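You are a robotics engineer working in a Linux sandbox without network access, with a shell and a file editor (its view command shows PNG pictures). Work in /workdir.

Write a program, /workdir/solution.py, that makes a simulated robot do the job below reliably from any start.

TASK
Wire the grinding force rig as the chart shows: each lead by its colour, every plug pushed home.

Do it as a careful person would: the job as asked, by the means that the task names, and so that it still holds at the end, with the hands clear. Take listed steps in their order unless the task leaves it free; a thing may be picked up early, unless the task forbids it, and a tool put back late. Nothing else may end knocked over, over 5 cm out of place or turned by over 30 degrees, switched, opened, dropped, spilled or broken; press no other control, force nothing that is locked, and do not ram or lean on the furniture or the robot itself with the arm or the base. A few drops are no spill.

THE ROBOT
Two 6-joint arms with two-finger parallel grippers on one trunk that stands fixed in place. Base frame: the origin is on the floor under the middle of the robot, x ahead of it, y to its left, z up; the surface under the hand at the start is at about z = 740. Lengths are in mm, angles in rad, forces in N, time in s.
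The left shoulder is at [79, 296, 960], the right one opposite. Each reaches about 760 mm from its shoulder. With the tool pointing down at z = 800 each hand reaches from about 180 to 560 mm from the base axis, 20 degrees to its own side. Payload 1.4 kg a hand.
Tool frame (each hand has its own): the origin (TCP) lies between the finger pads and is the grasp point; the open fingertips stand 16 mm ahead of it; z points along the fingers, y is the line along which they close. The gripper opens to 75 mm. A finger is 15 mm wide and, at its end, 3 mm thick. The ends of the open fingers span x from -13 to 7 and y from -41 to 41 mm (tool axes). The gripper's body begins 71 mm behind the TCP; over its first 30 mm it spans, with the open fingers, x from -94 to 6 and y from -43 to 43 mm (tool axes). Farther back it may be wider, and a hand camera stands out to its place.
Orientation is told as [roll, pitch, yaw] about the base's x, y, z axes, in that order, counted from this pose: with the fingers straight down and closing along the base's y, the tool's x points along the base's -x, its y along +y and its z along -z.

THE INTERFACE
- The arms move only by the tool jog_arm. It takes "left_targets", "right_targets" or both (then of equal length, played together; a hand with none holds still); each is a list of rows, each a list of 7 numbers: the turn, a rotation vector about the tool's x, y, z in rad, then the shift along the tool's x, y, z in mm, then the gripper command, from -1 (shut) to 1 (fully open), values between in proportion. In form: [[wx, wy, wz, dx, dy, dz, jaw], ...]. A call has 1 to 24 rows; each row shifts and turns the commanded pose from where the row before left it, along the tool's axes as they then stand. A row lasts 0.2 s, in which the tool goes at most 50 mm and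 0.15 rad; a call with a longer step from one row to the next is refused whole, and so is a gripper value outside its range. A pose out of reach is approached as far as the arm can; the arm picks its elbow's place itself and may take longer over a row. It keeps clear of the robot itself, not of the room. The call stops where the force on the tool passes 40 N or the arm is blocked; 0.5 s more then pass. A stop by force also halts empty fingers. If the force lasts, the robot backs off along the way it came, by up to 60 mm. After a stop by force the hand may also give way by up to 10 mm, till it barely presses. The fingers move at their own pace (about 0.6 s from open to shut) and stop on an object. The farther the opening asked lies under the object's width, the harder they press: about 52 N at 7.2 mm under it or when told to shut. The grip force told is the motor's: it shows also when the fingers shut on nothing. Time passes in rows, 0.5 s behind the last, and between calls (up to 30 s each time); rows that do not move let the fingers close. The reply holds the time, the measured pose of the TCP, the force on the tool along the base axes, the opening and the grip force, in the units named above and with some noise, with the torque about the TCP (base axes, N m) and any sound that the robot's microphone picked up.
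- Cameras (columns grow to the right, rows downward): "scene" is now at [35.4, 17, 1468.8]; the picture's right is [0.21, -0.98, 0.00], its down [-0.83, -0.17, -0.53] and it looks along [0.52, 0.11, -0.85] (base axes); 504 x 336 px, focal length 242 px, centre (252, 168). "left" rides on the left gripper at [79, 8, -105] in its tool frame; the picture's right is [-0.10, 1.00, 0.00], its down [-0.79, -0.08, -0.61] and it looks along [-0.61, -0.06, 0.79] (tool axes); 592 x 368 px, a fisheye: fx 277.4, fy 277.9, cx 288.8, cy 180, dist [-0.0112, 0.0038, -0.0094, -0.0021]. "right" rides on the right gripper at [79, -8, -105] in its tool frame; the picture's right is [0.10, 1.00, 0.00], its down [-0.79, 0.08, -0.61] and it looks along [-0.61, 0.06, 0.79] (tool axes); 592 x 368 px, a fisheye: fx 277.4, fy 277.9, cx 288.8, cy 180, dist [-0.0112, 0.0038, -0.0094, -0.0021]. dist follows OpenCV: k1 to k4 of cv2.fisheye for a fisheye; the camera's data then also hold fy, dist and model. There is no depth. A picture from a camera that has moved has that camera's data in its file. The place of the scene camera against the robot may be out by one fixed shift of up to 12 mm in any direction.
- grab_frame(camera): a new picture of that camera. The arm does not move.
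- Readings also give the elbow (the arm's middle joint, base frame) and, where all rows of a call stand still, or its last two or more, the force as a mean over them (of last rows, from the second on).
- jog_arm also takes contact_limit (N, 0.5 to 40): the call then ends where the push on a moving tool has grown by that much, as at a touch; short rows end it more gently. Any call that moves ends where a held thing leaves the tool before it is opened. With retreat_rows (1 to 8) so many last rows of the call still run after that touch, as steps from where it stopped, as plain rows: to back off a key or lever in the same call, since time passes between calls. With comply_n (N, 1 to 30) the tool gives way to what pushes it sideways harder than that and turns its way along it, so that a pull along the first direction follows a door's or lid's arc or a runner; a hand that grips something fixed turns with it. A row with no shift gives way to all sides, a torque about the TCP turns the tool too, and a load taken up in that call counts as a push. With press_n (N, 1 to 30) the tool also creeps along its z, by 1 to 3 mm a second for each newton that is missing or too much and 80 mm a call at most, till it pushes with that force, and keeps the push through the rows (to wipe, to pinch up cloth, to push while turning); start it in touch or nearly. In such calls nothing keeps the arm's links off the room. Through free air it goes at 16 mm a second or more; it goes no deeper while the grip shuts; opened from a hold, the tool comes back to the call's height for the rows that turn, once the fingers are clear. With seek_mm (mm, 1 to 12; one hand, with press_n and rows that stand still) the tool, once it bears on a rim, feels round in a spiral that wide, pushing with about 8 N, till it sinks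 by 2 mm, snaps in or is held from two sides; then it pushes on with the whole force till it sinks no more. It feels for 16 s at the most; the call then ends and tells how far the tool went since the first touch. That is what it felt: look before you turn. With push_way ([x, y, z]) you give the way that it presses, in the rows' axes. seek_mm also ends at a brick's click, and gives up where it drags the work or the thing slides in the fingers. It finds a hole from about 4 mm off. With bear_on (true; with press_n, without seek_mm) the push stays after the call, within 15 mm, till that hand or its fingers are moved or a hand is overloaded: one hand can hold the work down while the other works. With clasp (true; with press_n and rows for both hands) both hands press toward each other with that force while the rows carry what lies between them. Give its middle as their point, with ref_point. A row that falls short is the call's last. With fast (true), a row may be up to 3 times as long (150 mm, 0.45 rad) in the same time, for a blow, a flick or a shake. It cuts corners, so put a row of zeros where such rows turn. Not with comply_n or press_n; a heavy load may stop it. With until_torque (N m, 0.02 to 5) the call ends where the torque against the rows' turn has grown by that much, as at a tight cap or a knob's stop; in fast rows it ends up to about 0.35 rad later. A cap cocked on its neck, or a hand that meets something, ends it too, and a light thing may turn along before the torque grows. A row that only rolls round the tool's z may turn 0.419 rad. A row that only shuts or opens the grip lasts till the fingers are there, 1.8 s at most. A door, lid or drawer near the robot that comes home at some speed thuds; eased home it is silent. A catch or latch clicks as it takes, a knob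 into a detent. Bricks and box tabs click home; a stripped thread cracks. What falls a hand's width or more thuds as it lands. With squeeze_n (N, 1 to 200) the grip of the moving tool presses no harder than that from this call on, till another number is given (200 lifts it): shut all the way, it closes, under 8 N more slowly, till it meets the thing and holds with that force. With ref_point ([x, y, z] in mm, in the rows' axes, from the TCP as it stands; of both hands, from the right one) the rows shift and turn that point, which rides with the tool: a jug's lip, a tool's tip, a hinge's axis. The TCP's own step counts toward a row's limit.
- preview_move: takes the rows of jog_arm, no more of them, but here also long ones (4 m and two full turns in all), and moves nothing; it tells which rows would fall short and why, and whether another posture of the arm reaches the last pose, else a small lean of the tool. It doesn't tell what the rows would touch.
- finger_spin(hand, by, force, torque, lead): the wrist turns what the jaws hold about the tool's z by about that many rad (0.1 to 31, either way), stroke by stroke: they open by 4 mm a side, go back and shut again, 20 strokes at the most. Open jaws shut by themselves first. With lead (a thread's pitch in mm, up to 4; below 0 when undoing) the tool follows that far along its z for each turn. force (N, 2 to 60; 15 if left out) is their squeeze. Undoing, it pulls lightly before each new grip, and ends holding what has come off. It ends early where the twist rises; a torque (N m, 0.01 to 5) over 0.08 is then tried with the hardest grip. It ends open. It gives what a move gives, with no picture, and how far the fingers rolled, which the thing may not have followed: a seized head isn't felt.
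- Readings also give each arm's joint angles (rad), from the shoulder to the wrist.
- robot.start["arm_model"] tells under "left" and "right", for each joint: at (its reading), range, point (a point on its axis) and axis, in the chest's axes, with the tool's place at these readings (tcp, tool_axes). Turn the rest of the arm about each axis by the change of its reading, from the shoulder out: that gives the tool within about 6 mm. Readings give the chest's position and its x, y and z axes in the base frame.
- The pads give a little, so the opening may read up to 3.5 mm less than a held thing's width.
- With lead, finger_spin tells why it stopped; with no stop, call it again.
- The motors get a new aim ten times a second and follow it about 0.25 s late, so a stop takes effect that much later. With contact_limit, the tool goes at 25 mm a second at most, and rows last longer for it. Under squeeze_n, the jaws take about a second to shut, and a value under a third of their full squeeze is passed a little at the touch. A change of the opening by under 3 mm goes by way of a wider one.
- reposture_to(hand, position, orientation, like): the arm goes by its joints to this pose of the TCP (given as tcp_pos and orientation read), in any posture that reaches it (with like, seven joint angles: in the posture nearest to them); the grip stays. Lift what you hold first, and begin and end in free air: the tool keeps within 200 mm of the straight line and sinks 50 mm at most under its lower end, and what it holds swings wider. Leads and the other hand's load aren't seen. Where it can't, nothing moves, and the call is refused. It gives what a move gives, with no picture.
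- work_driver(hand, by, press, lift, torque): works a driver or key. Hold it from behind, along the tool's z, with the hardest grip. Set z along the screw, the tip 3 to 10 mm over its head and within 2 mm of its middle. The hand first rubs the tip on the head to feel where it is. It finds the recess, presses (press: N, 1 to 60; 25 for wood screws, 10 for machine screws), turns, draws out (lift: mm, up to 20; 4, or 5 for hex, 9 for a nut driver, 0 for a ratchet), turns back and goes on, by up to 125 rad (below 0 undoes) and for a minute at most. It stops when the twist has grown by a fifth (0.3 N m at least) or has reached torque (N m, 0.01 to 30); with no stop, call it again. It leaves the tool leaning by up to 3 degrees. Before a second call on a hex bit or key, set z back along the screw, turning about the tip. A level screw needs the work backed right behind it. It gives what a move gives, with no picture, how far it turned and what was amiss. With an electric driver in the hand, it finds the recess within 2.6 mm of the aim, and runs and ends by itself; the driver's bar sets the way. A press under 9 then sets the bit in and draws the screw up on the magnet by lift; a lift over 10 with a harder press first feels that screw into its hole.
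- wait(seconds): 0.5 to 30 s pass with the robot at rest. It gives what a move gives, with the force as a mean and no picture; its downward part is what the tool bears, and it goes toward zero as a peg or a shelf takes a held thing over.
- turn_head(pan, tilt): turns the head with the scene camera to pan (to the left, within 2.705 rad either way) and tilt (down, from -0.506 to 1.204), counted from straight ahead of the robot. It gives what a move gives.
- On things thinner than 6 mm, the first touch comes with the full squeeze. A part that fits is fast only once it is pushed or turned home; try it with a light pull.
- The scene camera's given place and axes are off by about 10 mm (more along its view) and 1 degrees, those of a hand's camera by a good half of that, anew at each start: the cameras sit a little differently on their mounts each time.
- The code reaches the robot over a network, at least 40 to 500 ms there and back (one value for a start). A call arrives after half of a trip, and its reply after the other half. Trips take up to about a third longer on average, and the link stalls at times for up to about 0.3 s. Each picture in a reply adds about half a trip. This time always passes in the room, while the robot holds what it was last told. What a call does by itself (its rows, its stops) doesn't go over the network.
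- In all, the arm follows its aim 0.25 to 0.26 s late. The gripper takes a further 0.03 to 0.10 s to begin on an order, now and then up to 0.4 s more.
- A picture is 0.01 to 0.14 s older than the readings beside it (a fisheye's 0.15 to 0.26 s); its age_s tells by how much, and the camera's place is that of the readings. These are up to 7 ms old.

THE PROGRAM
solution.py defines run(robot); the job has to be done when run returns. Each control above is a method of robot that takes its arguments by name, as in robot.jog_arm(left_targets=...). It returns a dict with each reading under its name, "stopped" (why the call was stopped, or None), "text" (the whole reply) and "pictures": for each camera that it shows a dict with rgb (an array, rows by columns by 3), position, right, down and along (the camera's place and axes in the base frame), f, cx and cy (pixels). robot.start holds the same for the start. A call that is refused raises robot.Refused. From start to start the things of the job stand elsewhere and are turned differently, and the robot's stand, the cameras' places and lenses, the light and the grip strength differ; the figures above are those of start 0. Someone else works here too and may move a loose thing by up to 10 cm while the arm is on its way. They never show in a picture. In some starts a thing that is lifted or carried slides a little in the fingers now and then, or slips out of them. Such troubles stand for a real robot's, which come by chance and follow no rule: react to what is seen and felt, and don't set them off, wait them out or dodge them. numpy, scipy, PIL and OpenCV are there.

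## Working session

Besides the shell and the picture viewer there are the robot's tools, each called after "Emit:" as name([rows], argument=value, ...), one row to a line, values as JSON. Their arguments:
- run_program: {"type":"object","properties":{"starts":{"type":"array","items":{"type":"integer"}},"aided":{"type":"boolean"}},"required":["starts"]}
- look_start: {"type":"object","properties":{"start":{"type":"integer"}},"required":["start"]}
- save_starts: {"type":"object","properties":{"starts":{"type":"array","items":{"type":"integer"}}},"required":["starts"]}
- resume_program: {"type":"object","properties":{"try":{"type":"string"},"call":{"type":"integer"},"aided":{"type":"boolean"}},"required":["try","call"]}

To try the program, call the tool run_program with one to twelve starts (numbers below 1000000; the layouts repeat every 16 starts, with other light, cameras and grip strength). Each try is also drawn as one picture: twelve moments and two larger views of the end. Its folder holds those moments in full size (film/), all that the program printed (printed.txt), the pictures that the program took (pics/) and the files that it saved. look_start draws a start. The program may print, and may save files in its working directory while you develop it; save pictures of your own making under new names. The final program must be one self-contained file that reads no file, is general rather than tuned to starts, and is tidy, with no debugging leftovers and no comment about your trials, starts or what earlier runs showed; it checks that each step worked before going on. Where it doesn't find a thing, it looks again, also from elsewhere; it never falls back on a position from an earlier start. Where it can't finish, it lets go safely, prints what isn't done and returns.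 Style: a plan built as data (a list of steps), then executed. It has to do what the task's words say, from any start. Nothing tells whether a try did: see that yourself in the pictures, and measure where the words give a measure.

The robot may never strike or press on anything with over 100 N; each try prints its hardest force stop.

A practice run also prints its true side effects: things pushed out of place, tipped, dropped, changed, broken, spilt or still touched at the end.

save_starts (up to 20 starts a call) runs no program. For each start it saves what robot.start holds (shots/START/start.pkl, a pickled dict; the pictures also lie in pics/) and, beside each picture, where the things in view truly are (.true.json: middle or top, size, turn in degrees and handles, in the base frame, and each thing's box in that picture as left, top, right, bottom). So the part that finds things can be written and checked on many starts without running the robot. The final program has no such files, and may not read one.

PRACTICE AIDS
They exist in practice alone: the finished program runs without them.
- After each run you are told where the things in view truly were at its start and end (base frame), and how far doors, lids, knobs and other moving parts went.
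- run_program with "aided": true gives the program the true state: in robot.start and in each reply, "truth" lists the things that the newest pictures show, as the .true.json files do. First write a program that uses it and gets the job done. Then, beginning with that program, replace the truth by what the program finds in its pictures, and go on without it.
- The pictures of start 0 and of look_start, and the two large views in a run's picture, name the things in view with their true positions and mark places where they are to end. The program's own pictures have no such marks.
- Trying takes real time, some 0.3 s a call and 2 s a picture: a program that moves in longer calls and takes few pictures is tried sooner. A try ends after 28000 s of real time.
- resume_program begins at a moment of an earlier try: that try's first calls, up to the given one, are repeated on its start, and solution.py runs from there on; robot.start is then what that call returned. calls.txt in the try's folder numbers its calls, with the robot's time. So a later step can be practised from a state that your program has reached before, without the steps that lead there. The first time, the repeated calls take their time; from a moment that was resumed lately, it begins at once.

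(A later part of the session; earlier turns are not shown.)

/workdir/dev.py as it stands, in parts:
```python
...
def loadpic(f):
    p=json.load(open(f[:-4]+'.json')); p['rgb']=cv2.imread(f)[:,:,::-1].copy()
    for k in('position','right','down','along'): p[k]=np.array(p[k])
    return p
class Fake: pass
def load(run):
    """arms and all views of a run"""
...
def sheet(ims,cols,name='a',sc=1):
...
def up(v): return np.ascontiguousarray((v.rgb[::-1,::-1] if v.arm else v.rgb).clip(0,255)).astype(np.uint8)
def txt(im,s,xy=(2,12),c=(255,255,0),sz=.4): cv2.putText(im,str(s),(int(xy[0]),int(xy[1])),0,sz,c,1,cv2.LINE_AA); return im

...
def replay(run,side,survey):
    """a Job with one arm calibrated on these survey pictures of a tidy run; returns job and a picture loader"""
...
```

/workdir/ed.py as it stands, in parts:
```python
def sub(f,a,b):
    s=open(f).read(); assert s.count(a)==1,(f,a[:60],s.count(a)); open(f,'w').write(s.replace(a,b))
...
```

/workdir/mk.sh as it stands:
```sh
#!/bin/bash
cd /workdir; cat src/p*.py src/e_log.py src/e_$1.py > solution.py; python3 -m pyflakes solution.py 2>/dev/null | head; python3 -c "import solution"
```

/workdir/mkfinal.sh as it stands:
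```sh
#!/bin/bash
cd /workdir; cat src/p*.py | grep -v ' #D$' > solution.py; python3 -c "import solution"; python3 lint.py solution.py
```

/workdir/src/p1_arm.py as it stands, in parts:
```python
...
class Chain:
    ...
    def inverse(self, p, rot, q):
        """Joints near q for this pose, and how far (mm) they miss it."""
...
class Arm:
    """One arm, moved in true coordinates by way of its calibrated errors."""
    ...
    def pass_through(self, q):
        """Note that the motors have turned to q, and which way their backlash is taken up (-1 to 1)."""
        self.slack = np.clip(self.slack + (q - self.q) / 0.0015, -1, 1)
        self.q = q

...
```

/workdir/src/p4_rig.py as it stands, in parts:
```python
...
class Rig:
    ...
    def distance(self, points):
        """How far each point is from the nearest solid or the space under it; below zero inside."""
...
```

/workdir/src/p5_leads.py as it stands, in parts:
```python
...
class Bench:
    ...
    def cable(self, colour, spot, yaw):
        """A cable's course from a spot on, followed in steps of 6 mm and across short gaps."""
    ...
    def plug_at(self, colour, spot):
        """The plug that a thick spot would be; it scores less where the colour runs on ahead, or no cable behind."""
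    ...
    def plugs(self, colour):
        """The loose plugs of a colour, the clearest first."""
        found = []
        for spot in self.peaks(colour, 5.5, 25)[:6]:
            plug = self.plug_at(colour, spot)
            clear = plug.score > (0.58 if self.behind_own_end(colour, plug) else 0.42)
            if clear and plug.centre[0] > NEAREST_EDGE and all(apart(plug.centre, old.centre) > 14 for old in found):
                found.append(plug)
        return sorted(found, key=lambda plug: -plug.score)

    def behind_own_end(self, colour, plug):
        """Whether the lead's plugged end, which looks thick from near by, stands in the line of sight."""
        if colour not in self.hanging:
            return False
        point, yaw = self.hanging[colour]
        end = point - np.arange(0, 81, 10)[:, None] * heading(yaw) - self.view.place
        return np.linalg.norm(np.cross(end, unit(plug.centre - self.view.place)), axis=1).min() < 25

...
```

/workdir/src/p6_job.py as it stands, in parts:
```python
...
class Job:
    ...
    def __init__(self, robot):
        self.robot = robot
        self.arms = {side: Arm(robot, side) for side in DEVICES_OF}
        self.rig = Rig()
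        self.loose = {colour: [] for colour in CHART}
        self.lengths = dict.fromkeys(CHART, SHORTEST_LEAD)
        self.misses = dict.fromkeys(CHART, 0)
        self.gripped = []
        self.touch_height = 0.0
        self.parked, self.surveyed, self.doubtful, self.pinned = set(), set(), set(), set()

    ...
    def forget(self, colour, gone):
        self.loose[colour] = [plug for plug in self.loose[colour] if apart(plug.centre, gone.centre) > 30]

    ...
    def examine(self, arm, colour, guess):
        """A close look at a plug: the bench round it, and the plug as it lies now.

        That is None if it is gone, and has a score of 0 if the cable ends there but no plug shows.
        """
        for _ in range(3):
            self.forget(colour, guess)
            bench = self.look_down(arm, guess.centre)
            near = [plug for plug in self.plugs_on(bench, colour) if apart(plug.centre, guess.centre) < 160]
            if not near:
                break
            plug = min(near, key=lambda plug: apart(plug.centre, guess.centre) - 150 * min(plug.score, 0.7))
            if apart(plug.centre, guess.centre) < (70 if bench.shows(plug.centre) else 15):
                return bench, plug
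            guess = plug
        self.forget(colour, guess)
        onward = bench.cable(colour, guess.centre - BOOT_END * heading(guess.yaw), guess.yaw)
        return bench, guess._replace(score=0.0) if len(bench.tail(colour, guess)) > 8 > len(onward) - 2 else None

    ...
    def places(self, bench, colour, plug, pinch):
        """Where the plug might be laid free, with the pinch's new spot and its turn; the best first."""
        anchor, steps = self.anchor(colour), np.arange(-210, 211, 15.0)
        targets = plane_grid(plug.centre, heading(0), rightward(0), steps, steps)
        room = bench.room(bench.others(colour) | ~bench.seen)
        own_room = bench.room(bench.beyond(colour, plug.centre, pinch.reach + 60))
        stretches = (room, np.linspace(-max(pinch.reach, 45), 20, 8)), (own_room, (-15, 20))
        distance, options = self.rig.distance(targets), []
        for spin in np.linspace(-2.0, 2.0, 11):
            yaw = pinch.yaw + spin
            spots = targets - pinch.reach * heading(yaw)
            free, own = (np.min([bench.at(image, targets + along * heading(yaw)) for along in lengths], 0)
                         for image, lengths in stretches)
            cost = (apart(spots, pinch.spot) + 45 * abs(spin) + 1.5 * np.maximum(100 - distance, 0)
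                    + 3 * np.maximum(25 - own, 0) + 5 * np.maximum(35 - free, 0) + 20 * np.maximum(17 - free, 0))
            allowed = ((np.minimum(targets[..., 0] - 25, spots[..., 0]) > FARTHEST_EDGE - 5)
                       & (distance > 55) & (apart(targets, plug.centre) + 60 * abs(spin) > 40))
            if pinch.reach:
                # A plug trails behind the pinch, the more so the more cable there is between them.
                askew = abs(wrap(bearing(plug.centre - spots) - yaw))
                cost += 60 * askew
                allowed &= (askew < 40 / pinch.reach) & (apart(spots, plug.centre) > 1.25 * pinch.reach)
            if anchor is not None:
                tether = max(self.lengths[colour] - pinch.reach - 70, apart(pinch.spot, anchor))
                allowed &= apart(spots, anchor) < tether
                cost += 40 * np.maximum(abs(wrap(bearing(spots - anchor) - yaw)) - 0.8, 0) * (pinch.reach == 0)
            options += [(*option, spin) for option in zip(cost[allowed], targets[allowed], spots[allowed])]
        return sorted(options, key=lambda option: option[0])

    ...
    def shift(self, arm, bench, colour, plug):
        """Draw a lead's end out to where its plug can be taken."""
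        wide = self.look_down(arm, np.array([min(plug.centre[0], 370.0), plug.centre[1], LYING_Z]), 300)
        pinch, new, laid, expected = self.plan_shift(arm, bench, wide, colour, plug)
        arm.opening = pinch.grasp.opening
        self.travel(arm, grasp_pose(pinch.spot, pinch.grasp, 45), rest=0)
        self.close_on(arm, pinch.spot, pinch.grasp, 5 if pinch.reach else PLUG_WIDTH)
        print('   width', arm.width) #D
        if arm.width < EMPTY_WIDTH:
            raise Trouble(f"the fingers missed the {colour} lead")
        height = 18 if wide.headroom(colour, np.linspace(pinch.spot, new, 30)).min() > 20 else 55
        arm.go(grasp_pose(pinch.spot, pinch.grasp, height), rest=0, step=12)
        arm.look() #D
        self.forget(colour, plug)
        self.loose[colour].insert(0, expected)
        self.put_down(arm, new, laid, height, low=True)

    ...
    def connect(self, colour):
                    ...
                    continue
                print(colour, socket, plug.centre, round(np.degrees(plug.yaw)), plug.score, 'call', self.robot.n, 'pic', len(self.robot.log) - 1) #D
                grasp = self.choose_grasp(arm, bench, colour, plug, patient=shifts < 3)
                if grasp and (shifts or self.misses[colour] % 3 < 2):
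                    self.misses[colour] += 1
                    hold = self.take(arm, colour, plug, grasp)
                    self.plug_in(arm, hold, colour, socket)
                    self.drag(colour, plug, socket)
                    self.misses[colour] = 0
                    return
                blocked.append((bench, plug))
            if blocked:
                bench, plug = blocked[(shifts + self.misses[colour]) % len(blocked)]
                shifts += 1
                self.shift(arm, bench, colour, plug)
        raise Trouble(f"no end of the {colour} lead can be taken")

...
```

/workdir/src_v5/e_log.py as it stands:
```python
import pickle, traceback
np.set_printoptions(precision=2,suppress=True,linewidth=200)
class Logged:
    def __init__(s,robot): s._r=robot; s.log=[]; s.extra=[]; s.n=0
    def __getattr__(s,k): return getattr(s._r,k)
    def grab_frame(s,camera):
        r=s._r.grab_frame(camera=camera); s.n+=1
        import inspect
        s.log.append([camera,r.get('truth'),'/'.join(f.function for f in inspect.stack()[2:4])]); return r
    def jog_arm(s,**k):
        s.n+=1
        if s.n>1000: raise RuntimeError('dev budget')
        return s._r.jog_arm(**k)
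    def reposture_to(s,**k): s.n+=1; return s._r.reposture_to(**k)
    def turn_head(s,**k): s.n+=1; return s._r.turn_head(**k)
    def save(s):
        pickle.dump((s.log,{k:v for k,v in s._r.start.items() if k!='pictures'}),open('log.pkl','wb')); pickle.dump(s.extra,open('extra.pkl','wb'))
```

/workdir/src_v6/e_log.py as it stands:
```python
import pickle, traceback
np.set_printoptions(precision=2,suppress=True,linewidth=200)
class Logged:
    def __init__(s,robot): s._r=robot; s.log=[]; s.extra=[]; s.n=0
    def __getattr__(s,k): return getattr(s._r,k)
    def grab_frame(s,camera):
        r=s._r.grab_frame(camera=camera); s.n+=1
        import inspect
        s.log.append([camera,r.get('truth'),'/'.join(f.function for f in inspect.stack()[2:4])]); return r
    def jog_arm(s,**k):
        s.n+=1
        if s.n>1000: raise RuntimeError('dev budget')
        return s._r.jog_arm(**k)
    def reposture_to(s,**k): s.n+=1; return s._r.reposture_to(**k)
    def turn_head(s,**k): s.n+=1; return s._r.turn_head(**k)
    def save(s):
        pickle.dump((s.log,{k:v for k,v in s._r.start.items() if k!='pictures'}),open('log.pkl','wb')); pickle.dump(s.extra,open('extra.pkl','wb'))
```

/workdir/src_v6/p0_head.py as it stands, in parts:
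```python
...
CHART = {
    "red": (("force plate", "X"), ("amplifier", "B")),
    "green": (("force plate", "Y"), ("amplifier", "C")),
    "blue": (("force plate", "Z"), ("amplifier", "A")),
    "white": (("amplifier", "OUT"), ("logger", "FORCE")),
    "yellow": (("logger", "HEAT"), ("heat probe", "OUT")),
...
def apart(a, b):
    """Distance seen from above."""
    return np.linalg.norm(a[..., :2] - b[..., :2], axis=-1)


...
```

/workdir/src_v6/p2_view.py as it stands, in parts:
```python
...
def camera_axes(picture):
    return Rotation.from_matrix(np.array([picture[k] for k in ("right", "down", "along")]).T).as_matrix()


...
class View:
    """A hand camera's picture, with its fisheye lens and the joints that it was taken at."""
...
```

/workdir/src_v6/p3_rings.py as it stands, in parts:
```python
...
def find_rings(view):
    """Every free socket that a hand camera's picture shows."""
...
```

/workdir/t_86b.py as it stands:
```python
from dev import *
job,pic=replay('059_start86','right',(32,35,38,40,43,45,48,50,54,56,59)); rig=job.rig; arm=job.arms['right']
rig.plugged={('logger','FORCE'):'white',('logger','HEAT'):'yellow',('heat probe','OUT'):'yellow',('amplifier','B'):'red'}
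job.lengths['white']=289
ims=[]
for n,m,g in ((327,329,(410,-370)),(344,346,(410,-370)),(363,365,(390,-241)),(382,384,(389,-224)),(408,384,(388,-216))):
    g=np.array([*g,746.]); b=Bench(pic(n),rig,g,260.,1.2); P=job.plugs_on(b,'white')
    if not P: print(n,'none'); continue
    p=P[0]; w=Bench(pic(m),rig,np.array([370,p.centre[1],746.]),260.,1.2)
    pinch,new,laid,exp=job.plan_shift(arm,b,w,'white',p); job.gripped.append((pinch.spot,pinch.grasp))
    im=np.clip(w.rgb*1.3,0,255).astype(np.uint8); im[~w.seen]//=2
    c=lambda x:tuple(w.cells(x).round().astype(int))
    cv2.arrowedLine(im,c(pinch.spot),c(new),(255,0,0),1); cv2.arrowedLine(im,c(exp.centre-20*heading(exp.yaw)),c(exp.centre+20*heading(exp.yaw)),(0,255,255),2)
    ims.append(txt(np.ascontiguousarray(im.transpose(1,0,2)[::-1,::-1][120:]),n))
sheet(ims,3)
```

```bash
cd /workdir; python3 - <<'E'
from ed import *
f='src/p6_job.py'
sub(f,'''        self.misses = dict.fromkeys(CHART, 0)
''','''        self.misses, self.shifts = dict.fromkeys(CHART, 0), dict.fromkeys(CHART, 0)  # since a lead's last plug went in
''')
sub(f,'''        self.forget(colour, guess)
        onward = bench.cable(''','''        self.forget(colour, guess)
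        faint = bench.plug_at(colour, guess.centre)
        if faint.score > FAINT and apart(faint.centre, guess.centre) < 10:
            return bench, faint
        onward = bench.cable(''')
sub(f,'''            cost = (apart(spots, pinch.spot) + 45 * abs(spin) + 1.5 * np.maximum(100 - distance, 0)
                    + 3 * np.maximum(25 - own, 0) + 5 * np.maximum(35 - free, 0) + 20 * np.maximum(17 - free, 0))
''','''            move = apart(spots, pinch.spot) + 45 * abs(spin)
            cost = (move + 3 * np.maximum(far_enough - move, 0) + 1.5 * np.maximum(100 - distance, 0)
                    + 3 * np.maximum(25 - own, 0) + 5 * np.maximum(35 - free, 0) + 20 * np.maximum(17 - free, 0))
''')
sub(f,'''        distance, options = self.rig.distance(targets), []
''','''        distance, options = self.rig.distance(targets), []
        far_enough = min(40 * self.shifts[colour], 140)  # a lead that keeps springing back is drawn ever farther
''')
sub(f,'''        self.forget(colour, plug)
        self.loose[colour].insert(0, expected)
''','''        self.shifts[colour] += 1
        self.forget(colour, plug)
        self.loose[colour].insert(0, expected)
''')
sub(f,'''                    self.misses[colour] = 0
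''','''                    self.misses[colour] = self.shifts[colour] = 0
''')
f='src/p5_leads.py'
sub(f,"clear = plug.score > (0.58 if self.behind_own_end(colour, plug) else 0.42)","clear = plug.score > (PLAIN if self.behind_own_end(colour, plug) else FAINT)")
sub(f,'''YAWS = ''','''FAINT, PLAIN = 0.42, 0.58  # scores of a plug that is just made out, and of one beyond doubt
YAWS = ''')
E
sed -n '/def connect/,/def drag/p' src/p6_job.py; sed -i 's/job.gripped.append/job.shifts["white"]+=n>330; job.gripped.append/' t_86b.py; python3 t_86b.py | sed 's/np.float64//g' | cut -c1-60
```

```text
    def connect(self, colour):
        """Plug in one more end of a lead, shifting it first if it cannot be taken as it lies."""
        if not self.free_sockets(colour):
            return
        arm, shifts = self.use(side_for(CHART[colour])), 0
        for _ in range(6):
            for device in self.doubtful & set(DEVICES_OF[arm.side]):
                self.relocate(arm, device)
            if not self.loose[colour]:
                self.find(arm, colour)
            blocked = []
            for guess, socket in self.pairings(colour):
                bench, plug = self.examine(arm, colour, guess)
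                if plug is None or self.doubtful & set(DEVICES_OF[arm.side]):
                    continue
                print(colour, socket, plug.centre, round(np.degrees(plug.yaw)), plug.score, 'call', self.robot.n, 'pic', len(self.robot.log) - 1) #D
                grasp = self.choose_grasp(arm, bench, colour, plug, patient=shifts < 3)
                if grasp and (shifts or self.misses[colour] % 3 < 2):
                    self.misses[colour] += 1
                    hold = self.take(arm, colour, plug, grasp)
                    self.plug_in(arm, hold, colour, socket)
                    self.drag(colour, plug, socket)
                    self.misses[colour] = self.shifts[colour] = 0
                    return
                blocked.append((bench, plug))
            if blocked:
                bench, plug = blocked[(shifts + self.misses[colour]) % len(blocked)]
                shifts += 1
                self.shift(arm, bench, colour, plug)
        raise Trouble(f"no end of the {colour} lead can be taken")

    def drag(self, colour, taken, socket):
   SHIFT white ((167.00822525327482), Pinch(cost=(87.25), sp
   SHIFT white ((190.0254149964723), Pinch(cost=(114.25), sp
   SHIFT white ((56.5307249006318), Pinch(cost=(21.25), spot
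   SHIFT white ((64.39831839257013), Pinch(cost=(19.25), spo
   SHIFT white ((98.00231108782384), Pinch(cost=(48.25), spo
```

View /workdir/v/a.png

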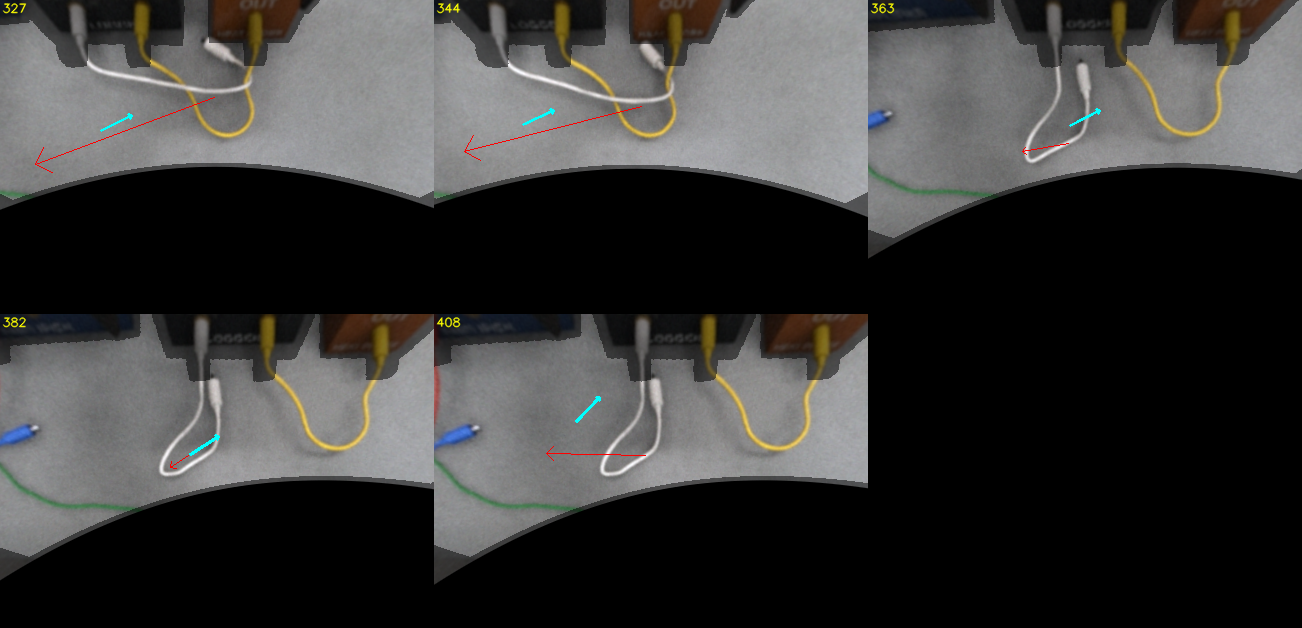

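```bash
cd /workdir; cat > t_90.py <<'E'
from dev import *
import dev
wb=dev.white_balanced
ims=[]
for g in (1,2,3,4.5):
    dev.white_balanced=lambda rgb:(255*(wb(rgb).clip(0,255)/255)**g).astype(np.float32)
    try:
        job,pic=replay('059_start90','left',(4,6,9,11,14,16)); print(g,job.rig.poses)
    except Exception as e: print(g,'fail',e); job=None
    st=pickle.load(open('shots/90/start.pkl','rb')); rb=Fake(); rb.start=st; arm=Arm(rb,'left')
    for n in (4,6,51):
        p=loadpic(f'runs/059_start90/pics/{n:03d}_left.png'); rot=camera_axes(p)@arm.mount[1].T
        arm.pass_through(arm.chain.inverse(p['position']-rot@arm.mount[0],rot,arm.chain.home)[0]); v=View(p,arm,arm.q,arm.slack)
        print('  ',n,[r.device for r in find_rings(v)])
        if g in(2,4.5): ims.append(up(v))
sheet(ims,3,sc=.9)
E
python3 t_90.py
```

```text
1 fail axes don't match array
   4 []
   6 []
   51 []
2 fail axes don't match array
   4 []
   6 ['logger', 'force plate', 'amplifier']
   51 []
3 {'logger': array([ 556.02, -159.31,   -0.01])}
   4 []
   6 ['logger', 'logger', 'amplifier', 'amplifier', 'force plate', 'force plate']
   51 ['amplifier']
4.5 fail axes don't match array
   4 []
   6 ['amplifier', 'amplifier', 'amplifier', 'amplifier', 'force plate', 'force plate', 'amplifier']
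   51 ['amplifier']
```

View /workdir/v/a.png

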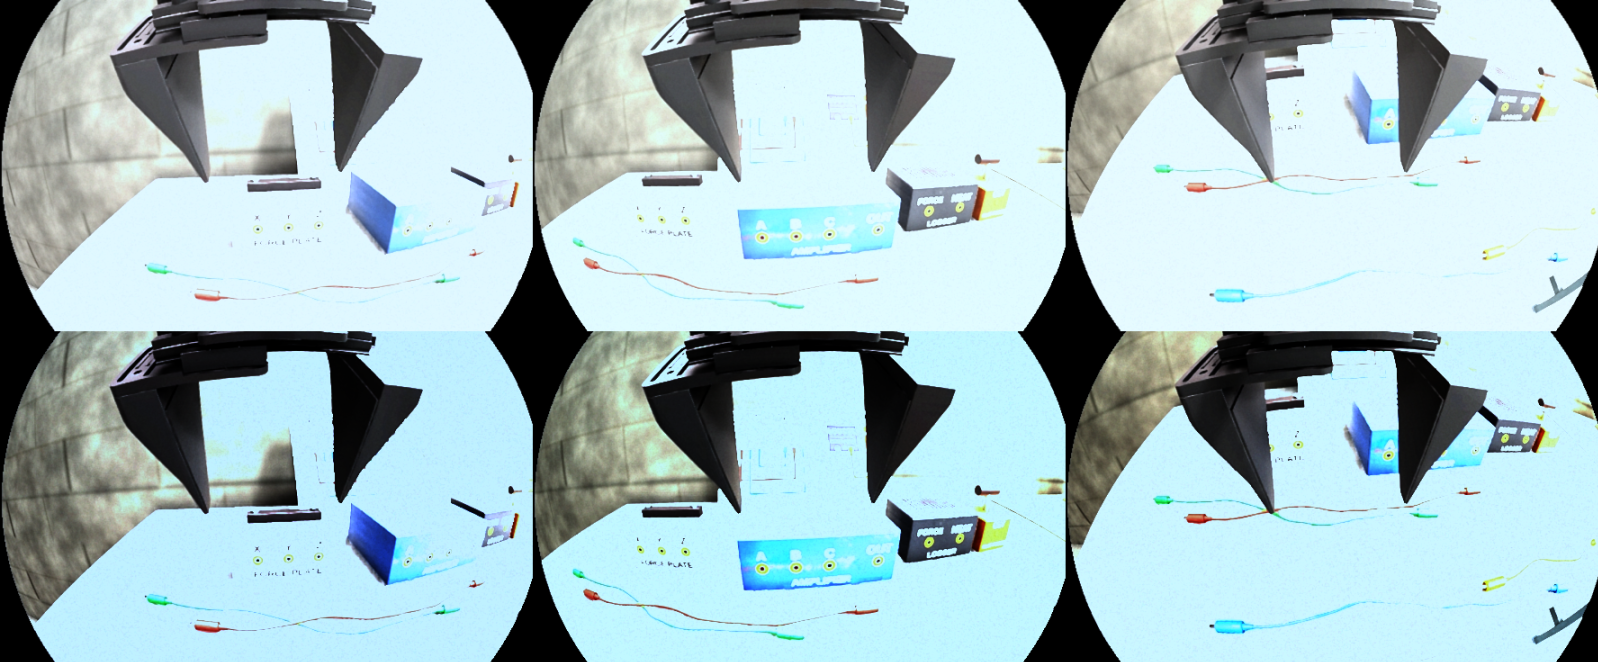

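```bash
cd /workdir; ./mkfinal.sh; rm -rf src_v7; cp -r src src_v7; ./mk.sh try
```

```text
unused attr set()
undefined set()
1649 lines
```

Emit:
run_program(starts=[86,93,118,134,109,125,110,112])

```text
start 86: the program ran to its end; ended at 641 s after 524 calls; force stops 0; side effects: none; picture: runs/063_start86/film.png
truly, at the start (base frame, mm): red lead middle [431.0, 126.0, 742.0]; red plug middle [437.0, 331.0, 746.0], turned -2.0 degrees; red plug middle [425.0, -78.0, 746.0], turned -2.0 degrees; green lead middle [302.0, 29.0, 743.0]; green plug middle [360.0, 222.0, 749.0], turned 18.0 degrees; green plug middle [244.0, -163.0, 746.0], turned -17.0 degrees; blue lead middle [340.0, 201.0, 743.0]; blue plug middle [382.0, 395.0, 746.0], turned -7.0 degrees; blue plug middle [345.0, 14.0, 747.0], turned 17.0 degrees; white lead middle [416.0, -351.0, 742.0]; white plug middle [418.0, -207.0, 746.0], turned 0.0 degrees; white plug middle [414.0, -496.0, 746.0], turned -1.0 degrees; yellow lead middle [419.0, -356.0, 744.0]; yellow plug middle [367.0, -220.0, 746.0], turned 16.0 degrees; yellow plug middle [477.0, -490.0, 746.0], turned 21.0 degrees; logger middle [505.0, -238.0, 782.0], turned -91.0 degrees
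truly, at the end (base frame, mm): red lead middle [381.0, 133.0, 758.0]; red plug middle [490.0, 269.0, 780.0], turned -69.0 degrees; red plug middle [449.0, 23.0, 779.0], turned 96.0 degrees; green lead middle [389.0, 92.0, 763.0]; green plug middle [504.0, 226.0, 780.0], turned -72.0 degrees; green plug middle [451.0, -22.0, 780.0], turned 91.0 degrees; blue lead middle [379.0, 118.0, 761.0]; blue plug middle [519.0, 184.0, 780.0], turned -70.0 degrees; blue plug middle [446.0, 68.0, 780.0], turned 93.0 degrees; white lead middle [365.0, -154.0, 770.0]; white plug middle [456.0, -92.0, 780.0], turned -86.0 degrees; white plug middle [430.0, -202.0, 780.0], turned 88.0 degrees; yellow lead middle [361.0, -353.0, 769.0]; yellow plug middle [429.0, -272.0, 780.0], turned -90.0 degrees; yellow plug middle [430.0, -398.0, 780.0], turned -83.0 degrees; heat probe middle [495.0, -395.0, 803.0], turned -87.0 degrees
real 940 cpu 46 pics 107

start 93: the program ran to its end; ended at 729 s after 554 calls; force stops 0; side effects: none; picture: runs/063_start93/film.png
truly, at the start (base frame, mm): red lead middle [439.0, 369.0, 742.0]; red plug middle [445.0, 574.0, 746.0], turned -2.0 degrees; red plug middle [433.0, 165.0, 746.0], turned -2.0 degrees; green lead middle [337.0, 218.0, 742.0]; green plug middle [381.0, 417.0, 746.0], turned -12.0 degrees; green plug middle [293.0, 18.0, 746.0], turned -12.0 degrees; blue lead middle [236.0, 218.0, 742.0]; blue plug middle [242.0, 423.0, 746.0], turned -1.0 degrees; blue plug middle [231.0, 13.0, 746.0], turned -2.0 degrees; white lead middle [394.0, -63.0, 742.0]; white plug middle [407.0, 81.0, 746.0], turned -5.0 degrees; white plug middle [382.0, -207.0, 746.0], turned -5.0 degrees; yellow lead middle [316.0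, -102.0, 742.0]; yellow plug middle [357.0, 37.0, 746.0], turned -16.0 degrees; yellow plug middle [276.0, -241.0, 746.0], turned -16.0 degrees; logger middle [564.0, -75.0, 782.0], turned -87.0 degrees
truly, at the end (base frame, mm): red lead middle [364.0, 273.0, 760.0]; red plug middle [467.0, 398.0, 780.0], turned -62.0 degrees; red plug middle [454.0, 184.0, 780.0], turned 92.0 degrees; green lead middle [375.0, 231.0, 762.0]; green plug middle [488.0, 358.0, 780.0], turned -60.0 degrees; green plug middle [452.0, 140.0, 780.0], turned 89.0 degrees; blue lead middle [378.0, 263.0, 763.0]; blue plug middle [509.0, 319.0, 780.0], turned -63.0 degrees; blue plug middle [456.0, 229.0, 780.0], turned 90.0 degrees; white lead middle [395.0, -5.0, 769.0]; white plug middle [450.0, 70.0, 780.0], turned -90.0 degrees; white plug middle [487.0, -43.0, 780.0], turned 95.0 degrees; yellow lead middle [445.0, -189.0, 766.0]; yellow plug middle [490.0, -113.0, 780.0], turned -83.0 degrees; yellow plug middle [541.0, -230.0, 780.0], turned 79.0 degrees; worn cup wheel middle [376.0, -890.0, 760.0], turned -90.0 degrees
   ASTRAY [  5.54   7.72 -25.7 ] [227.94  24.34 794.07] 414
TROUBLE connect ('blue',) the left arm did not get to [228.  24. 794.]
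   ASTRAY [  4.12   5.54 -22.17] [227.84  23.88 794.07] 418
TROUBLE connect ('blue',) the left arm did not get to [228.  24. 794.]
real 995 cpu 50 pics 115

start 118: the program ran to its end; ended at 616 s after 510 calls; force stops 0; side effects: none; picture: runs/063_start118/film.png
truly, at the start (base frame, mm): red lead middle [431.0, 126.0, 742.0]; red plug middle [437.0, 331.0, 746.0], turned -2.0 degrees; red plug middle [425.0, -78.0, 746.0], turned -2.0 degrees; green lead middle [302.0, 29.0, 743.0]; green plug middle [360.0, 222.0, 749.0], turned 18.0 degrees; green plug middle [244.0, -163.0, 746.0], turned -17.0 degrees; blue lead middle [340.0, 201.0, 743.0]; blue plug middle [382.0, 395.0, 746.0], turned -7.0 degrees; blue plug middle [345.0, 14.0, 747.0], turned 17.0 degrees; white lead middle [416.0, -351.0, 742.0]; white plug middle [418.0, -207.0, 746.0], turned 0.0 degrees; white plug middle [414.0, -496.0, 746.0], turned -1.0 degrees; yellow lead middle [419.0, -356.0, 744.0]; yellow plug middle [367.0, -220.0, 746.0], turned 16.0 degrees; yellow plug middle [477.0, -490.0, 746.0], turned 21.0 degrees; logger middle [505.0, -238.0, 782.0], turned -91.0 degrees
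truly, at the end (base frame, mm): red lead middle [380.0, 133.0, 758.0]; red plug middle [490.0, 269.0, 779.0], turned -67.0 degrees; red plug middle [447.0, 23.0, 779.0], turned 96.0 degrees; green lead middle [389.0, 91.0, 766.0]; green plug middle [504.0, 226.0, 780.0], turned -70.0 degrees; green plug middle [451.0, -22.0, 780.0], turned 94.0 degrees; blue lead middle [379.0, 118.0, 759.0]; blue plug middle [519.0, 184.0, 780.0], turned -69.0 degrees; blue plug middle [446.0, 68.0, 780.0], turned 93.0 degrees; white lead middle [398.0, -124.0, 767.0]; white plug middle [456.0, -92.0, 780.0], turned 93.0 degrees; white plug middle [430.0, -202.0, 780.0], turned 90.0 degrees; yellow lead middle [360.0, -350.0, 768.0]; yellow plug middle [429.0, -272.0, 780.0], turned -89.0 degrees; yellow plug middle [430.0, -398.0, 780.0], turned -89.0 degrees; heat probe middle [495.0, -395.0, 803.0], turned -87.0 degrees
real 866 cpu 42 pics 106

start 134: the program ran to its end; ended at 638 s after 511 calls; force stops 0; side effects: none; picture: runs/063_start134/film.png
truly, at the start (base frame, mm): red lead middle [431.0, 126.0, 742.0]; red plug middle [437.0, 331.0, 746.0], turned -2.0 degrees; red plug middle [425.0, -78.0, 746.0], turned -2.0 degrees; green lead middle [302.0, 29.0, 743.0]; green plug middle [360.0, 222.0, 749.0], turned 18.0 degrees; green plug middle [244.0, -163.0, 746.0], turned -17.0 degrees; blue lead middle [340.0, 201.0, 743.0]; blue plug middle [382.0, 395.0, 746.0], turned -7.0 degrees; blue plug middle [345.0, 14.0, 747.0], turned 17.0 degrees; white lead middle [416.0, -351.0, 742.0]; white plug middle [418.0, -207.0, 746.0], turned 0.0 degrees; white plug middle [414.0, -496.0, 746.0], turned -1.0 degrees; yellow lead middle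 [419.0, -356.0, 744.0]; yellow plug middle [367.0, -220.0, 746.0], turned 16.0 degrees; yellow plug middle [477.0, -490.0, 746.0], turned 21.0 degrees; logger middle [505.0, -238.0, 782.0], turned -91.0 degrees
truly, at the end (base frame, mm): red lead middle [381.0, 133.0, 759.0]; red plug middle [490.0, 269.0, 780.0], turned -69.0 degrees; red plug middle [449.0, 23.0, 780.0], turned 94.0 degrees; green lead middle [389.0, 91.0, 766.0]; green plug middle [504.0, 226.0, 780.0], turned -70.0 degrees; green plug middle [451.0, -22.0, 780.0], turned 95.0 degrees; blue lead middle [379.0, 118.0, 759.0]; blue plug middle [519.0, 184.0, 780.0], turned -69.0 degrees; blue plug middle [446.0, 68.0, 780.0], turned 93.0 degrees; white lead middle [396.0, -126.0, 765.0]; white plug middle [456.0, -92.0, 780.0], turned 93.0 degrees; white plug middle [430.0, -202.0, 780.0], turned 91.0 degrees; yellow lead middle [360.0, -351.0, 768.0]; yellow plug middle [429.0, -272.0, 780.0], turned -90.0 degrees; yellow plug middle [429.0, -397.0, 780.0], turned -90.0 degrees; heat probe middle [495.0, -394.0, 803.0], turned -88.0 degrees
real 875 cpu 40 pics 106

start 109: the program ran to its end; ended at 821 s after 629 calls; force stops 0; side effects: none; picture: runs/063_start109/film.png
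truly, at the start (base frame, mm): red lead middle [439.0, 369.0, 742.0]; red plug middle [445.0, 574.0, 746.0], turned -2.0 degrees; red plug middle [433.0, 165.0, 746.0], turned -2.0 degrees; green lead middle [337.0, 218.0, 742.0]; green plug middle [381.0, 417.0, 746.0], turned -12.0 degrees; green plug middle [293.0, 18.0, 746.0], turned -12.0 degrees; blue lead middle [236.0, 218.0, 742.0]; blue plug middle [242.0, 423.0, 746.0], turned -1.0 degrees; blue plug middle [231.0, 13.0, 746.0], turned -2.0 degrees; white lead middle [394.0, -63.0, 742.0]; white plug middle [407.0, 81.0, 746.0], turned -5.0 degrees; white plug middle [382.0, -207.0, 746.0], turned -5.0 degrees; yellow lead middle [316.0, -102.0, 742.0]; yellow plug middle [357.0, 37.0, 746.0], turned -16.0 degrees; yellow plug middle [276.0, -241.0, 746.0], turned -16.0 degrees; amplifier middle [558.0, 145.0, 782.0], turned -92.0 degrees
truly, at the end (base frame, mm): red lead middle [363.0, 274.0, 758.0]; red plug middle [466.0, 398.0, 780.0], turned -60.0 degrees; red plug middle [454.0, 185.0, 779.0], turned 92.0 degrees; green lead middle [375.0, 231.0, 761.0]; green plug middle [488.0, 359.0, 779.0], turned -59.0 degrees; green plug middle [452.0, 139.0, 780.0], turned 93.0 degrees; blue lead middle [377.0, 261.0, 762.0]; blue plug middle [509.0, 319.0, 780.0], turned -62.0 degrees; blue plug middle [456.0, 229.0, 780.0], turned 93.0 degrees; white lead middle [395.0, -5.0, 770.0]; white plug middle [450.0, 70.0, 780.0], turned -92.0 degrees; white plug middle [487.0, -43.0, 780.0], turned 95.0 degrees; yellow lead middle [445.0, -189.0, 766.0]; yellow plug middle [490.0, -113.0, 779.0], turned -83.0 degrees; yellow plug middle [541.0, -230.0, 780.0], turned 81.0 degrees; worn cup wheel middle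 [376.0, -890.0, 760.0], turned -90.0 degrees
   ASTRAY [  22.11 -337.99  -75.05] [219.41   8.55 874.75] 411
TROUBLE connect ('blue',) the left arm did not get to [219.   9. 875.]
TROUBLE connect ('blue',) no end of the blue lead can be taken
real 1073 cpu 70 pics 167

start 125: the program ran to its end; ended at 797 s after 533 calls; force stops 0; side effects: none; picture: runs/063_start125/film.png
truly, at the start (base frame, mm): red lead middle [439.0, 369.0, 742.0]; red plug middle [445.0, 574.0, 746.0], turned -2.0 degrees; red plug middle [433.0, 165.0, 746.0], turned -2.0 degrees; green lead middle [337.0, 218.0, 742.0]; green plug middle [381.0, 417.0, 746.0], turned -12.0 degrees; green plug middle [293.0, 18.0, 746.0], turned -12.0 degrees; blue lead middle [236.0, 218.0, 742.0]; blue plug middle [242.0, 423.0, 746.0], turned -1.0 degrees; blue plug middle [231.0, 13.0, 746.0], turned -2.0 degrees; white lead middle [394.0, -63.0, 742.0]; white plug middle [407.0, 81.0, 746.0], turned -5.0 degrees; white plug middle [382.0, -207.0, 746.0], turned -5.0 degrees; yellow lead middle [316.0, -102.0, 742.0]; yellow plug middle [357.0, 37.0, 746.0], turned -16.0 degrees; yellow plug middle [276.0, -241.0, 746.0], turned -16.0 degrees; force plate middle [550.0, 391.0, 789.0], turned -62.0 degrees
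truly, at the end (base frame, mm): red lead middle [364.0, 272.0, 758.0]; red plug middle [467.0, 398.0, 780.0], turned -60.0 degrees; red plug middle [454.0, 185.0, 780.0], turned 89.0 degrees; green lead middle [375.0, 231.0, 762.0]; green plug middle [488.0, 358.0, 780.0], turned -61.0 degrees; green plug middle [452.0, 139.0, 780.0], turned 91.0 degrees; blue lead middle [378.0, 266.0, 762.0]; blue plug middle [509.0, 319.0, 780.0], turned -63.0 degrees; blue plug middle [456.0, 229.0, 780.0], turned 90.0 degrees; white lead middle [395.0, -5.0, 769.0]; white plug middle [450.0, 70.0, 780.0], turned -89.0 degrees; white plug middle [487.0, -43.0, 780.0], turned 94.0 degrees; yellow lead middle [445.0, -189.0, 767.0]; yellow plug middle [490.0, -113.0, 780.0], turned -85.0 degrees; yellow plug middle [541.0, -230.0, 780.0], turned 79.0 degrees; force plate middle [550.0, 391.0, 789.0], turned -62.0 degrees
   ASTRAY [  1.77   5.98 -19.73] [226.27  24.45 794.07] 394
TROUBLE connect ('blue',) the left arm did not get to [226.  24. 794.]
   ASTRAY [  3.59   4.58 -22.  ] [227.94  24.87 794.07] 398
TROUBLE connect ('blue',) the left arm did not get to [228.  25. 794.]
real 987 cpu 48 pics 112

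start 110: the program ran to its end; ended at 733 s after 577 calls; force stops 1, the hardest at 40 N; side effects: none; picture: runs/063_start110/film.png
truly, at the start (base frame, mm): red lead middle [465.0, 372.0, 742.0]; red plug middle [473.0, 576.0, 746.0], turned -2.0 degrees; red plug middle [457.0, 167.0, 746.0], turned -2.0 degrees; green lead middle [483.0, 296.0, 742.0]; green plug middle [503.0, 500.0, 746.0], turned -6.0 degrees; green plug middle [463.0, 93.0, 746.0], turned -6.0 degrees; blue lead middle [393.0, 287.0, 742.0]; blue plug middle [380.0, 492.0, 746.0], turned 4.0 degrees; blue plug middle [406.0, 83.0, 746.0], turned 4.0 degrees; white lead middle [470.0, -188.0, 742.0]; white plug middle [482.0, -44.0, 746.0], turned -4.0 degrees; white plug middle [459.0, -333.0, 746.0], turned -5.0 degrees; yellow lead middle [445.0, -119.0, 742.0]; yellow plug middle [462.0, 25.0, 746.0], turned -6.0 degrees; yellow plug middle [429.0, -263.0, 746.0], turned -6.0 degrees; logger middle [574.0, -89.0, 782.0], turned -93.0 degrees
truly, at the end (base frame, mm): red lead middle [433.0, 319.0, 756.0]; red plug middle [533.0, 442.0, 779.0], turned -91.0 degrees; red plug middle [495.0, 179.0, 780.0], turned 94.0 degrees; green lead middle [429.0, 264.0, 759.0]; green plug middle [527.0, 396.0, 780.0], turned -92.0 degrees; green plug middle [497.0, 134.0, 780.0], turned 93.0 degrees; blue lead middle [402.0, 284.0, 760.0]; blue plug middle [521.0, 352.0, 780.0], turned -95.0 degrees; blue plug middle [493.0, 224.0, 780.0], turned 93.0 degrees; white lead middle [422.0, -2.0, 772.0]; white plug middle [499.0, 64.0, 780.0], turned -87.0 degrees; white plug middle [501.0, -50.0, 780.0], turned 88.0 degrees; yellow lead middle [421.0, -197.0,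 774.0]; yellow plug middle [497.0, -120.0, 780.0], turned -93.0 degrees; yellow plug middle [491.0, -261.0, 780.0], turned 84.0 degrees
TROUBLE connect ('green',) the fingers missed the green lead
TROUBLE connect ('white',) the white plug is not seen where it was
real 1021 cpu 56 pics 116

start 112: the program ran to its end; ended at 802 s after 472 calls; force stops 0; side effects: none; picture: runs/063_start112/film.png
truly, at the start (base frame, mm): red lead middle [459.0, 341.0, 742.0]; red plug middle [459.0, 546.0, 746.0], turned 0.0 degrees; red plug middle [459.0, 136.0, 746.0], turned 0.0 degrees; green lead middle [328.0, 187.0, 742.0]; green plug middle [307.0, 390.0, 746.0], turned 4.0 degrees; green plug middle [345.0, -16.0, 746.0], turned 6.0 degrees; blue lead middle [339.0, 290.0, 744.0]; blue plug middle [382.0, 482.0, 746.0], turned 0.0 degrees; blue plug middle [305.0, 99.0, 746.0], turned 6.0 degrees; white lead middle [439.0, -79.0, 750.0]; white plug middle [423.0, 65.0, 746.0], turned 6.0 degrees; white plug middle [454.0, -223.0, 747.0], turned 5.0 degrees; yellow lead middle [452.0, -172.0, 742.0]; yellow plug middle [447.0, -27.0, 746.0], turned 2.0 degrees; yellow plug middle [458.0, -317.0, 746.0], turned 2.0 degrees; logger middle [558.0, -77.0, 782.0], turned -84.0 degrees
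truly, at the end (base frame, mm): red lead middle [434.0, 308.0, 757.0]; red plug middle [543.0, 435.0, 779.0], turned -90.0 degrees; red plug middle [485.0, 171.0, 779.0], turned 98.0 degrees; green lead middle [430.0, 259.0, 768.0]; green plug middle [539.0, 391.0, 780.0], turned -92.0 degrees; green plug middle [488.0, 126.0, 780.0], turned 96.0 degrees; blue lead middle [404.0, 281.0, 758.0]; blue plug middle [534.0, 346.0, 779.0], turned -91.0 degrees; blue plug middle [482.0, 215.0, 780.0], turned 98.0 degrees; white lead middle [410.0, -9.0, 780.0]; white plug middle [493.0, 56.0, 780.0], turned -85.0 degrees; white plug middle [480.0, -50.0, 780.0], turned -135.0 degrees; yellow lead middle [412.0, -188.0, 768.0]; yellow plug middle [486.0, -119.0, 780.0], turned -84.0 degrees; yellow plug middle [491.0, -246.0, 779.0], turned 79.0 degrees
real 993 cpu 38 pics 97
```

```bash
cd /workdir; grep -v "   lag" runs/063_start109/trace.txt | grep -A16 -m1 "! 41[01] \|^blue" | sed 's/np.float64//g; s/np.int64//g' | cut -c1-260; head -4 runs/063_start109/trace.txt | grep -v lag; grep "^{" runs/063_start109/trace.txt | cut -c1-600; grep -v "   lag" runs/063_start112/trace.txt | grep -c snap; grep -v "   lag" runs/063_start112/trace.txt | grep "seated\|rest" | tr '\n' ';'; python3 - <<'E'
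from dev import *
log,_=pickle.load(open('runs/063_start109/log.pkl','rb'))
fs=[f for f in sorted(glob.glob('runs/063_start109/pics/*.png'),key=lambda f:int(os.path.basename(f).split('_')[0])) if not os.path.basename(f).startswith('000')]
print([(i,l[2]) for i,l in enumerate(log) if 80<i<96])
ims=[txt(np.ascontiguousarray(cv2.imread(fs[i])[::-1,::-1,::-1]),f'{i} {log[i][2]}') for i in (84,85,86,87,88)]
fs=[f for f in sorted(glob.glob('runs/063_start112/pics/*right.png'),key=lambda f:int(os.path.basename(f).split('_')[0]))]
ims.append(txt(np.ascontiguousarray(cv2.imread(fs[-2])[::-1,::-1,::-1]),'112 inspect'))
sheet(ims,3,sc=.9)
E
```

```text
      ! 411 left hand out of reach, approached as far as the arm can: row 7 (row 7: the arm would meet the robot's body; short by 36.0 mm and 0.087 rad)
connect blue: the left arm did not get to [219.   9. 875.]
blue ('force plate', 'Z') [244.07 424.51 746.  ] 87 0.7498811 call 426 pic 90
   clutter [(0), (0), (0)] 69.30587 False
   near 8.6 -4.3 1.8 0.72586215
   down 0 0 5.9 1 [-1.2 -5.  13.7] [-2.87  0.7  -6.78] 1.7
   down 0 0 5.7 1 [-1.9 -8.2 21.7] [-8.06 -1.05 -9.39] 1.7
   hold 6.25 6.0 3.64
   hold 0.5 0.0 3.5
   ring score 0.49
   ring [ 0.01 -0.01 -1.3 ] [-0.68 -1.07  0.  ]
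   hold -0.25 0.0 3.71
   ring score 0.49
   ring [-0.    0.01 -0.13] [-0.27  0.36  0.  ]
   before [-4.86  0.6   0.22] 11.7
   in [ 3.45  0.98 -0.51] 11.7
   push 6 [ 9.75 -2.33  1.35] 11.7
{'red': [([431.0, 164.0], -91, 0.74)], 'green': [([288.0, 14.0], -102, 0.72), ([381.0, 415.0], 77, 0.67)], 'blue': [([225.0, 12.0], -90, 0.63)], 'white': [([374.0, -214.0], -94, 0.73), ([403.0, 73.0], 83, 0.72)], 'yellow': [([351.0, 31.0], 71, 0.72), ([271.0, -225.0], -103, 0.44)]}
{'red': [([431.0, 164.0], -91, 0.74)], 'green': [([291.0, 18.0], -103, 0.78), ([381.0, 415.0], 77, 0.67)], 'blue': [([225.0, 12.0], -90, 0.63)], 'white': [([379.0, -207.0], -95, 0.8), ([403.0, 73.0], 83, 0.72)], 'yellow': [([354.0, 36.0], 73, 0.78), ([273.0, -242.0], -105, 0.73)]}
10
   rest [ 8.73 -2.38  0.45] 11.7;   seated red 0.76 -0.34;   rest [ 8.77 -1.01  0.06] 11.8;   seated red 0.76 -0.45;   rest [ 7.76 -1.13  0.82] 12.3;   seated yellow 1.0 -0.25;   rest [ 4.56 -1.95  2.6 ] 11.7;   seated yellow 0.88 -0.49;   rest [ 8.01 -1.16  1.98] 11.7;   seated white 0.82 -0.41;   rest [11.69 -1.19  0.36] 12.5;   seated white 0.82 -0.51;   rest [10.31 -1.4   0.52] 11.7;   seated blue 0.76 -1.43;   rest [11.41  0.02  0.1 ] 11.7;   seated blue 1.0 -2.33;   rest [12.29 -0.26 -0.  ] 11.7;   seated green 0.71 -0.44;   rest [10.95 -2.15  0.33] 11.7;   seated green 0.76 -0.24;   seated red 0.69 -0.49;   seated blue 0.93 -1.44;   seated green 0.8 -0.19;   seated red 0.82 -0.52;   seated blue 1.0 -1.25;   seated green 0.76 -0.35;   seated yellow 0.98 -0.17;   seated yellow 0.91 -0.56;   seated white 0.79 -0.35;   seated white 0.88 -0.42;[(81, 'sight_socket/plug_in'), (82, 'sight_socket/plug_in'), (83, 'plug_in/connect'), (84, 'look_down/find'), (85, 'look_down/find'), (86, 'look_down/find'), (87, 'look_down/find'), (88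, 'look_down/find'), (89, 'look_down/find'), (90, 'look_down/examine'), (91, 'take/connect'), (92, 'take/connect'), (93, 'sight_socket/plug_in'), (94, 'sight_socket/plug_in'), (95, 'plug_in/connect')]
```

View /workdir/v/a.png

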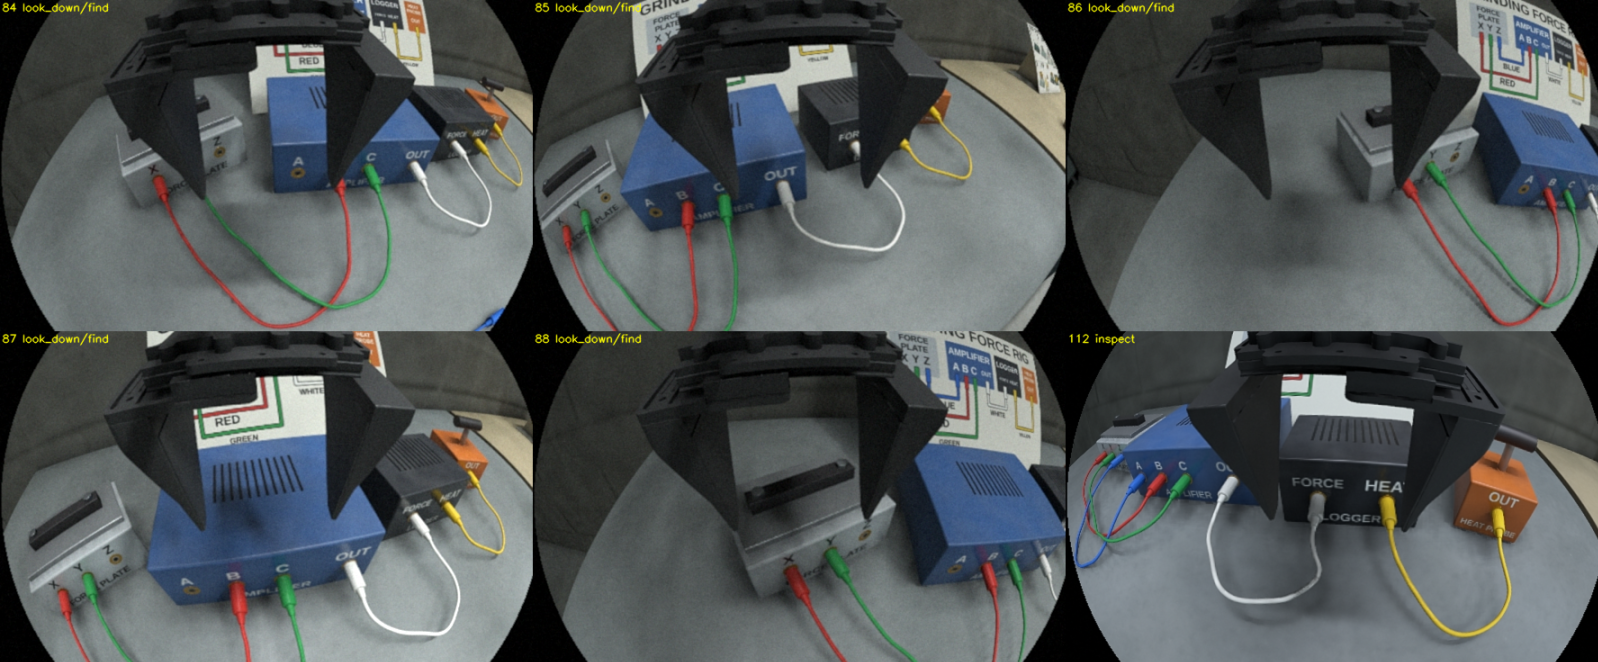

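```bash
cd /workdir; grep -v "   lag" runs/063_start109/trace.txt | sed -n '/^connect blue: the left/,$p' | sed -n '18,36p' | sed 's/np.float64//g; s/np.int64//g' | cut -c1-260; python3 - <<'E'
from dev import *
log,_=pickle.load(open('runs/063_start109/log.pkl','rb'))
fs=[f for f in sorted(glob.glob('runs/063_start109/pics/*.png'),key=lambda f:int(os.path.basename(f).split('_')[0])) if not os.path.basename(f).startswith('000')]
print(' '.join(f"{i}{l[2].split('/')[1][0]}" for i,l in enumerate(log) if 95<i<160))
ims=[txt(np.ascontiguousarray(cv2.imread(fs[i])[::-1,::-1,::-1]),f'{i} {log[i][2]}') for i in (96,97,98,100,102,103,104,105,106)]
sheet(ims,3,sc=.8)
E
```

```text
      ! 458 heard: snap
   push 10.5 [17.41 -2.98  2.13] 11.7
   rest [14.11 -1.26  0.11] 11.7
   seated blue 0.8 -1.67
connect blue: no end of the blue lead can be taken
blue ('amplifier', 'A') [236.44  19.66 746.  ] -123 0.78201336 call 584 pic 156
   clutter [(0), (0), (0)] 84.20859 False
   near 13.0 2.1 0.6 0.72074425
   down 0 0 7.8 4 [-0.1  3.5  7.7] [-2.75  0.32 -8.73] 5.8
   hold 1.25 1.0 2.77
   hold -0.25 0.25 2.36
   ring score 0.47
   ring [-0.   -0.01  0.37] [ 0.34 -0.66  0.  ]
   hold 0.25 0.0 2.17
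   ring score 0.52
   ring [-0.   -0.    0.76] [ 0.94 -0.13  0.  ]
   before [-5.46  0.37 -0.82] 11.9
   in [ 0.61 -0.68  0.11] 11.7
   push 6 [ 3.83 -1.86  1.67] 11.7
96f 97f 98f 99f 100f 101f 102f 103f 104e 105f 106f 107f 108f 109f 110f 111f 112f 113e 114f 115f 116f 117f 118f 119f 120f 121f 122e 123f 124f 125f 126f 127f 128f 129f 130f 131e 132f 133f 134f 135f 136f 137f 138f 139f 140e 141f 142f 143f 144f 145f 146f 147f 148f 149e 150f 151f 152f 153f 154f 155f 156e 157c 158c 159p
```

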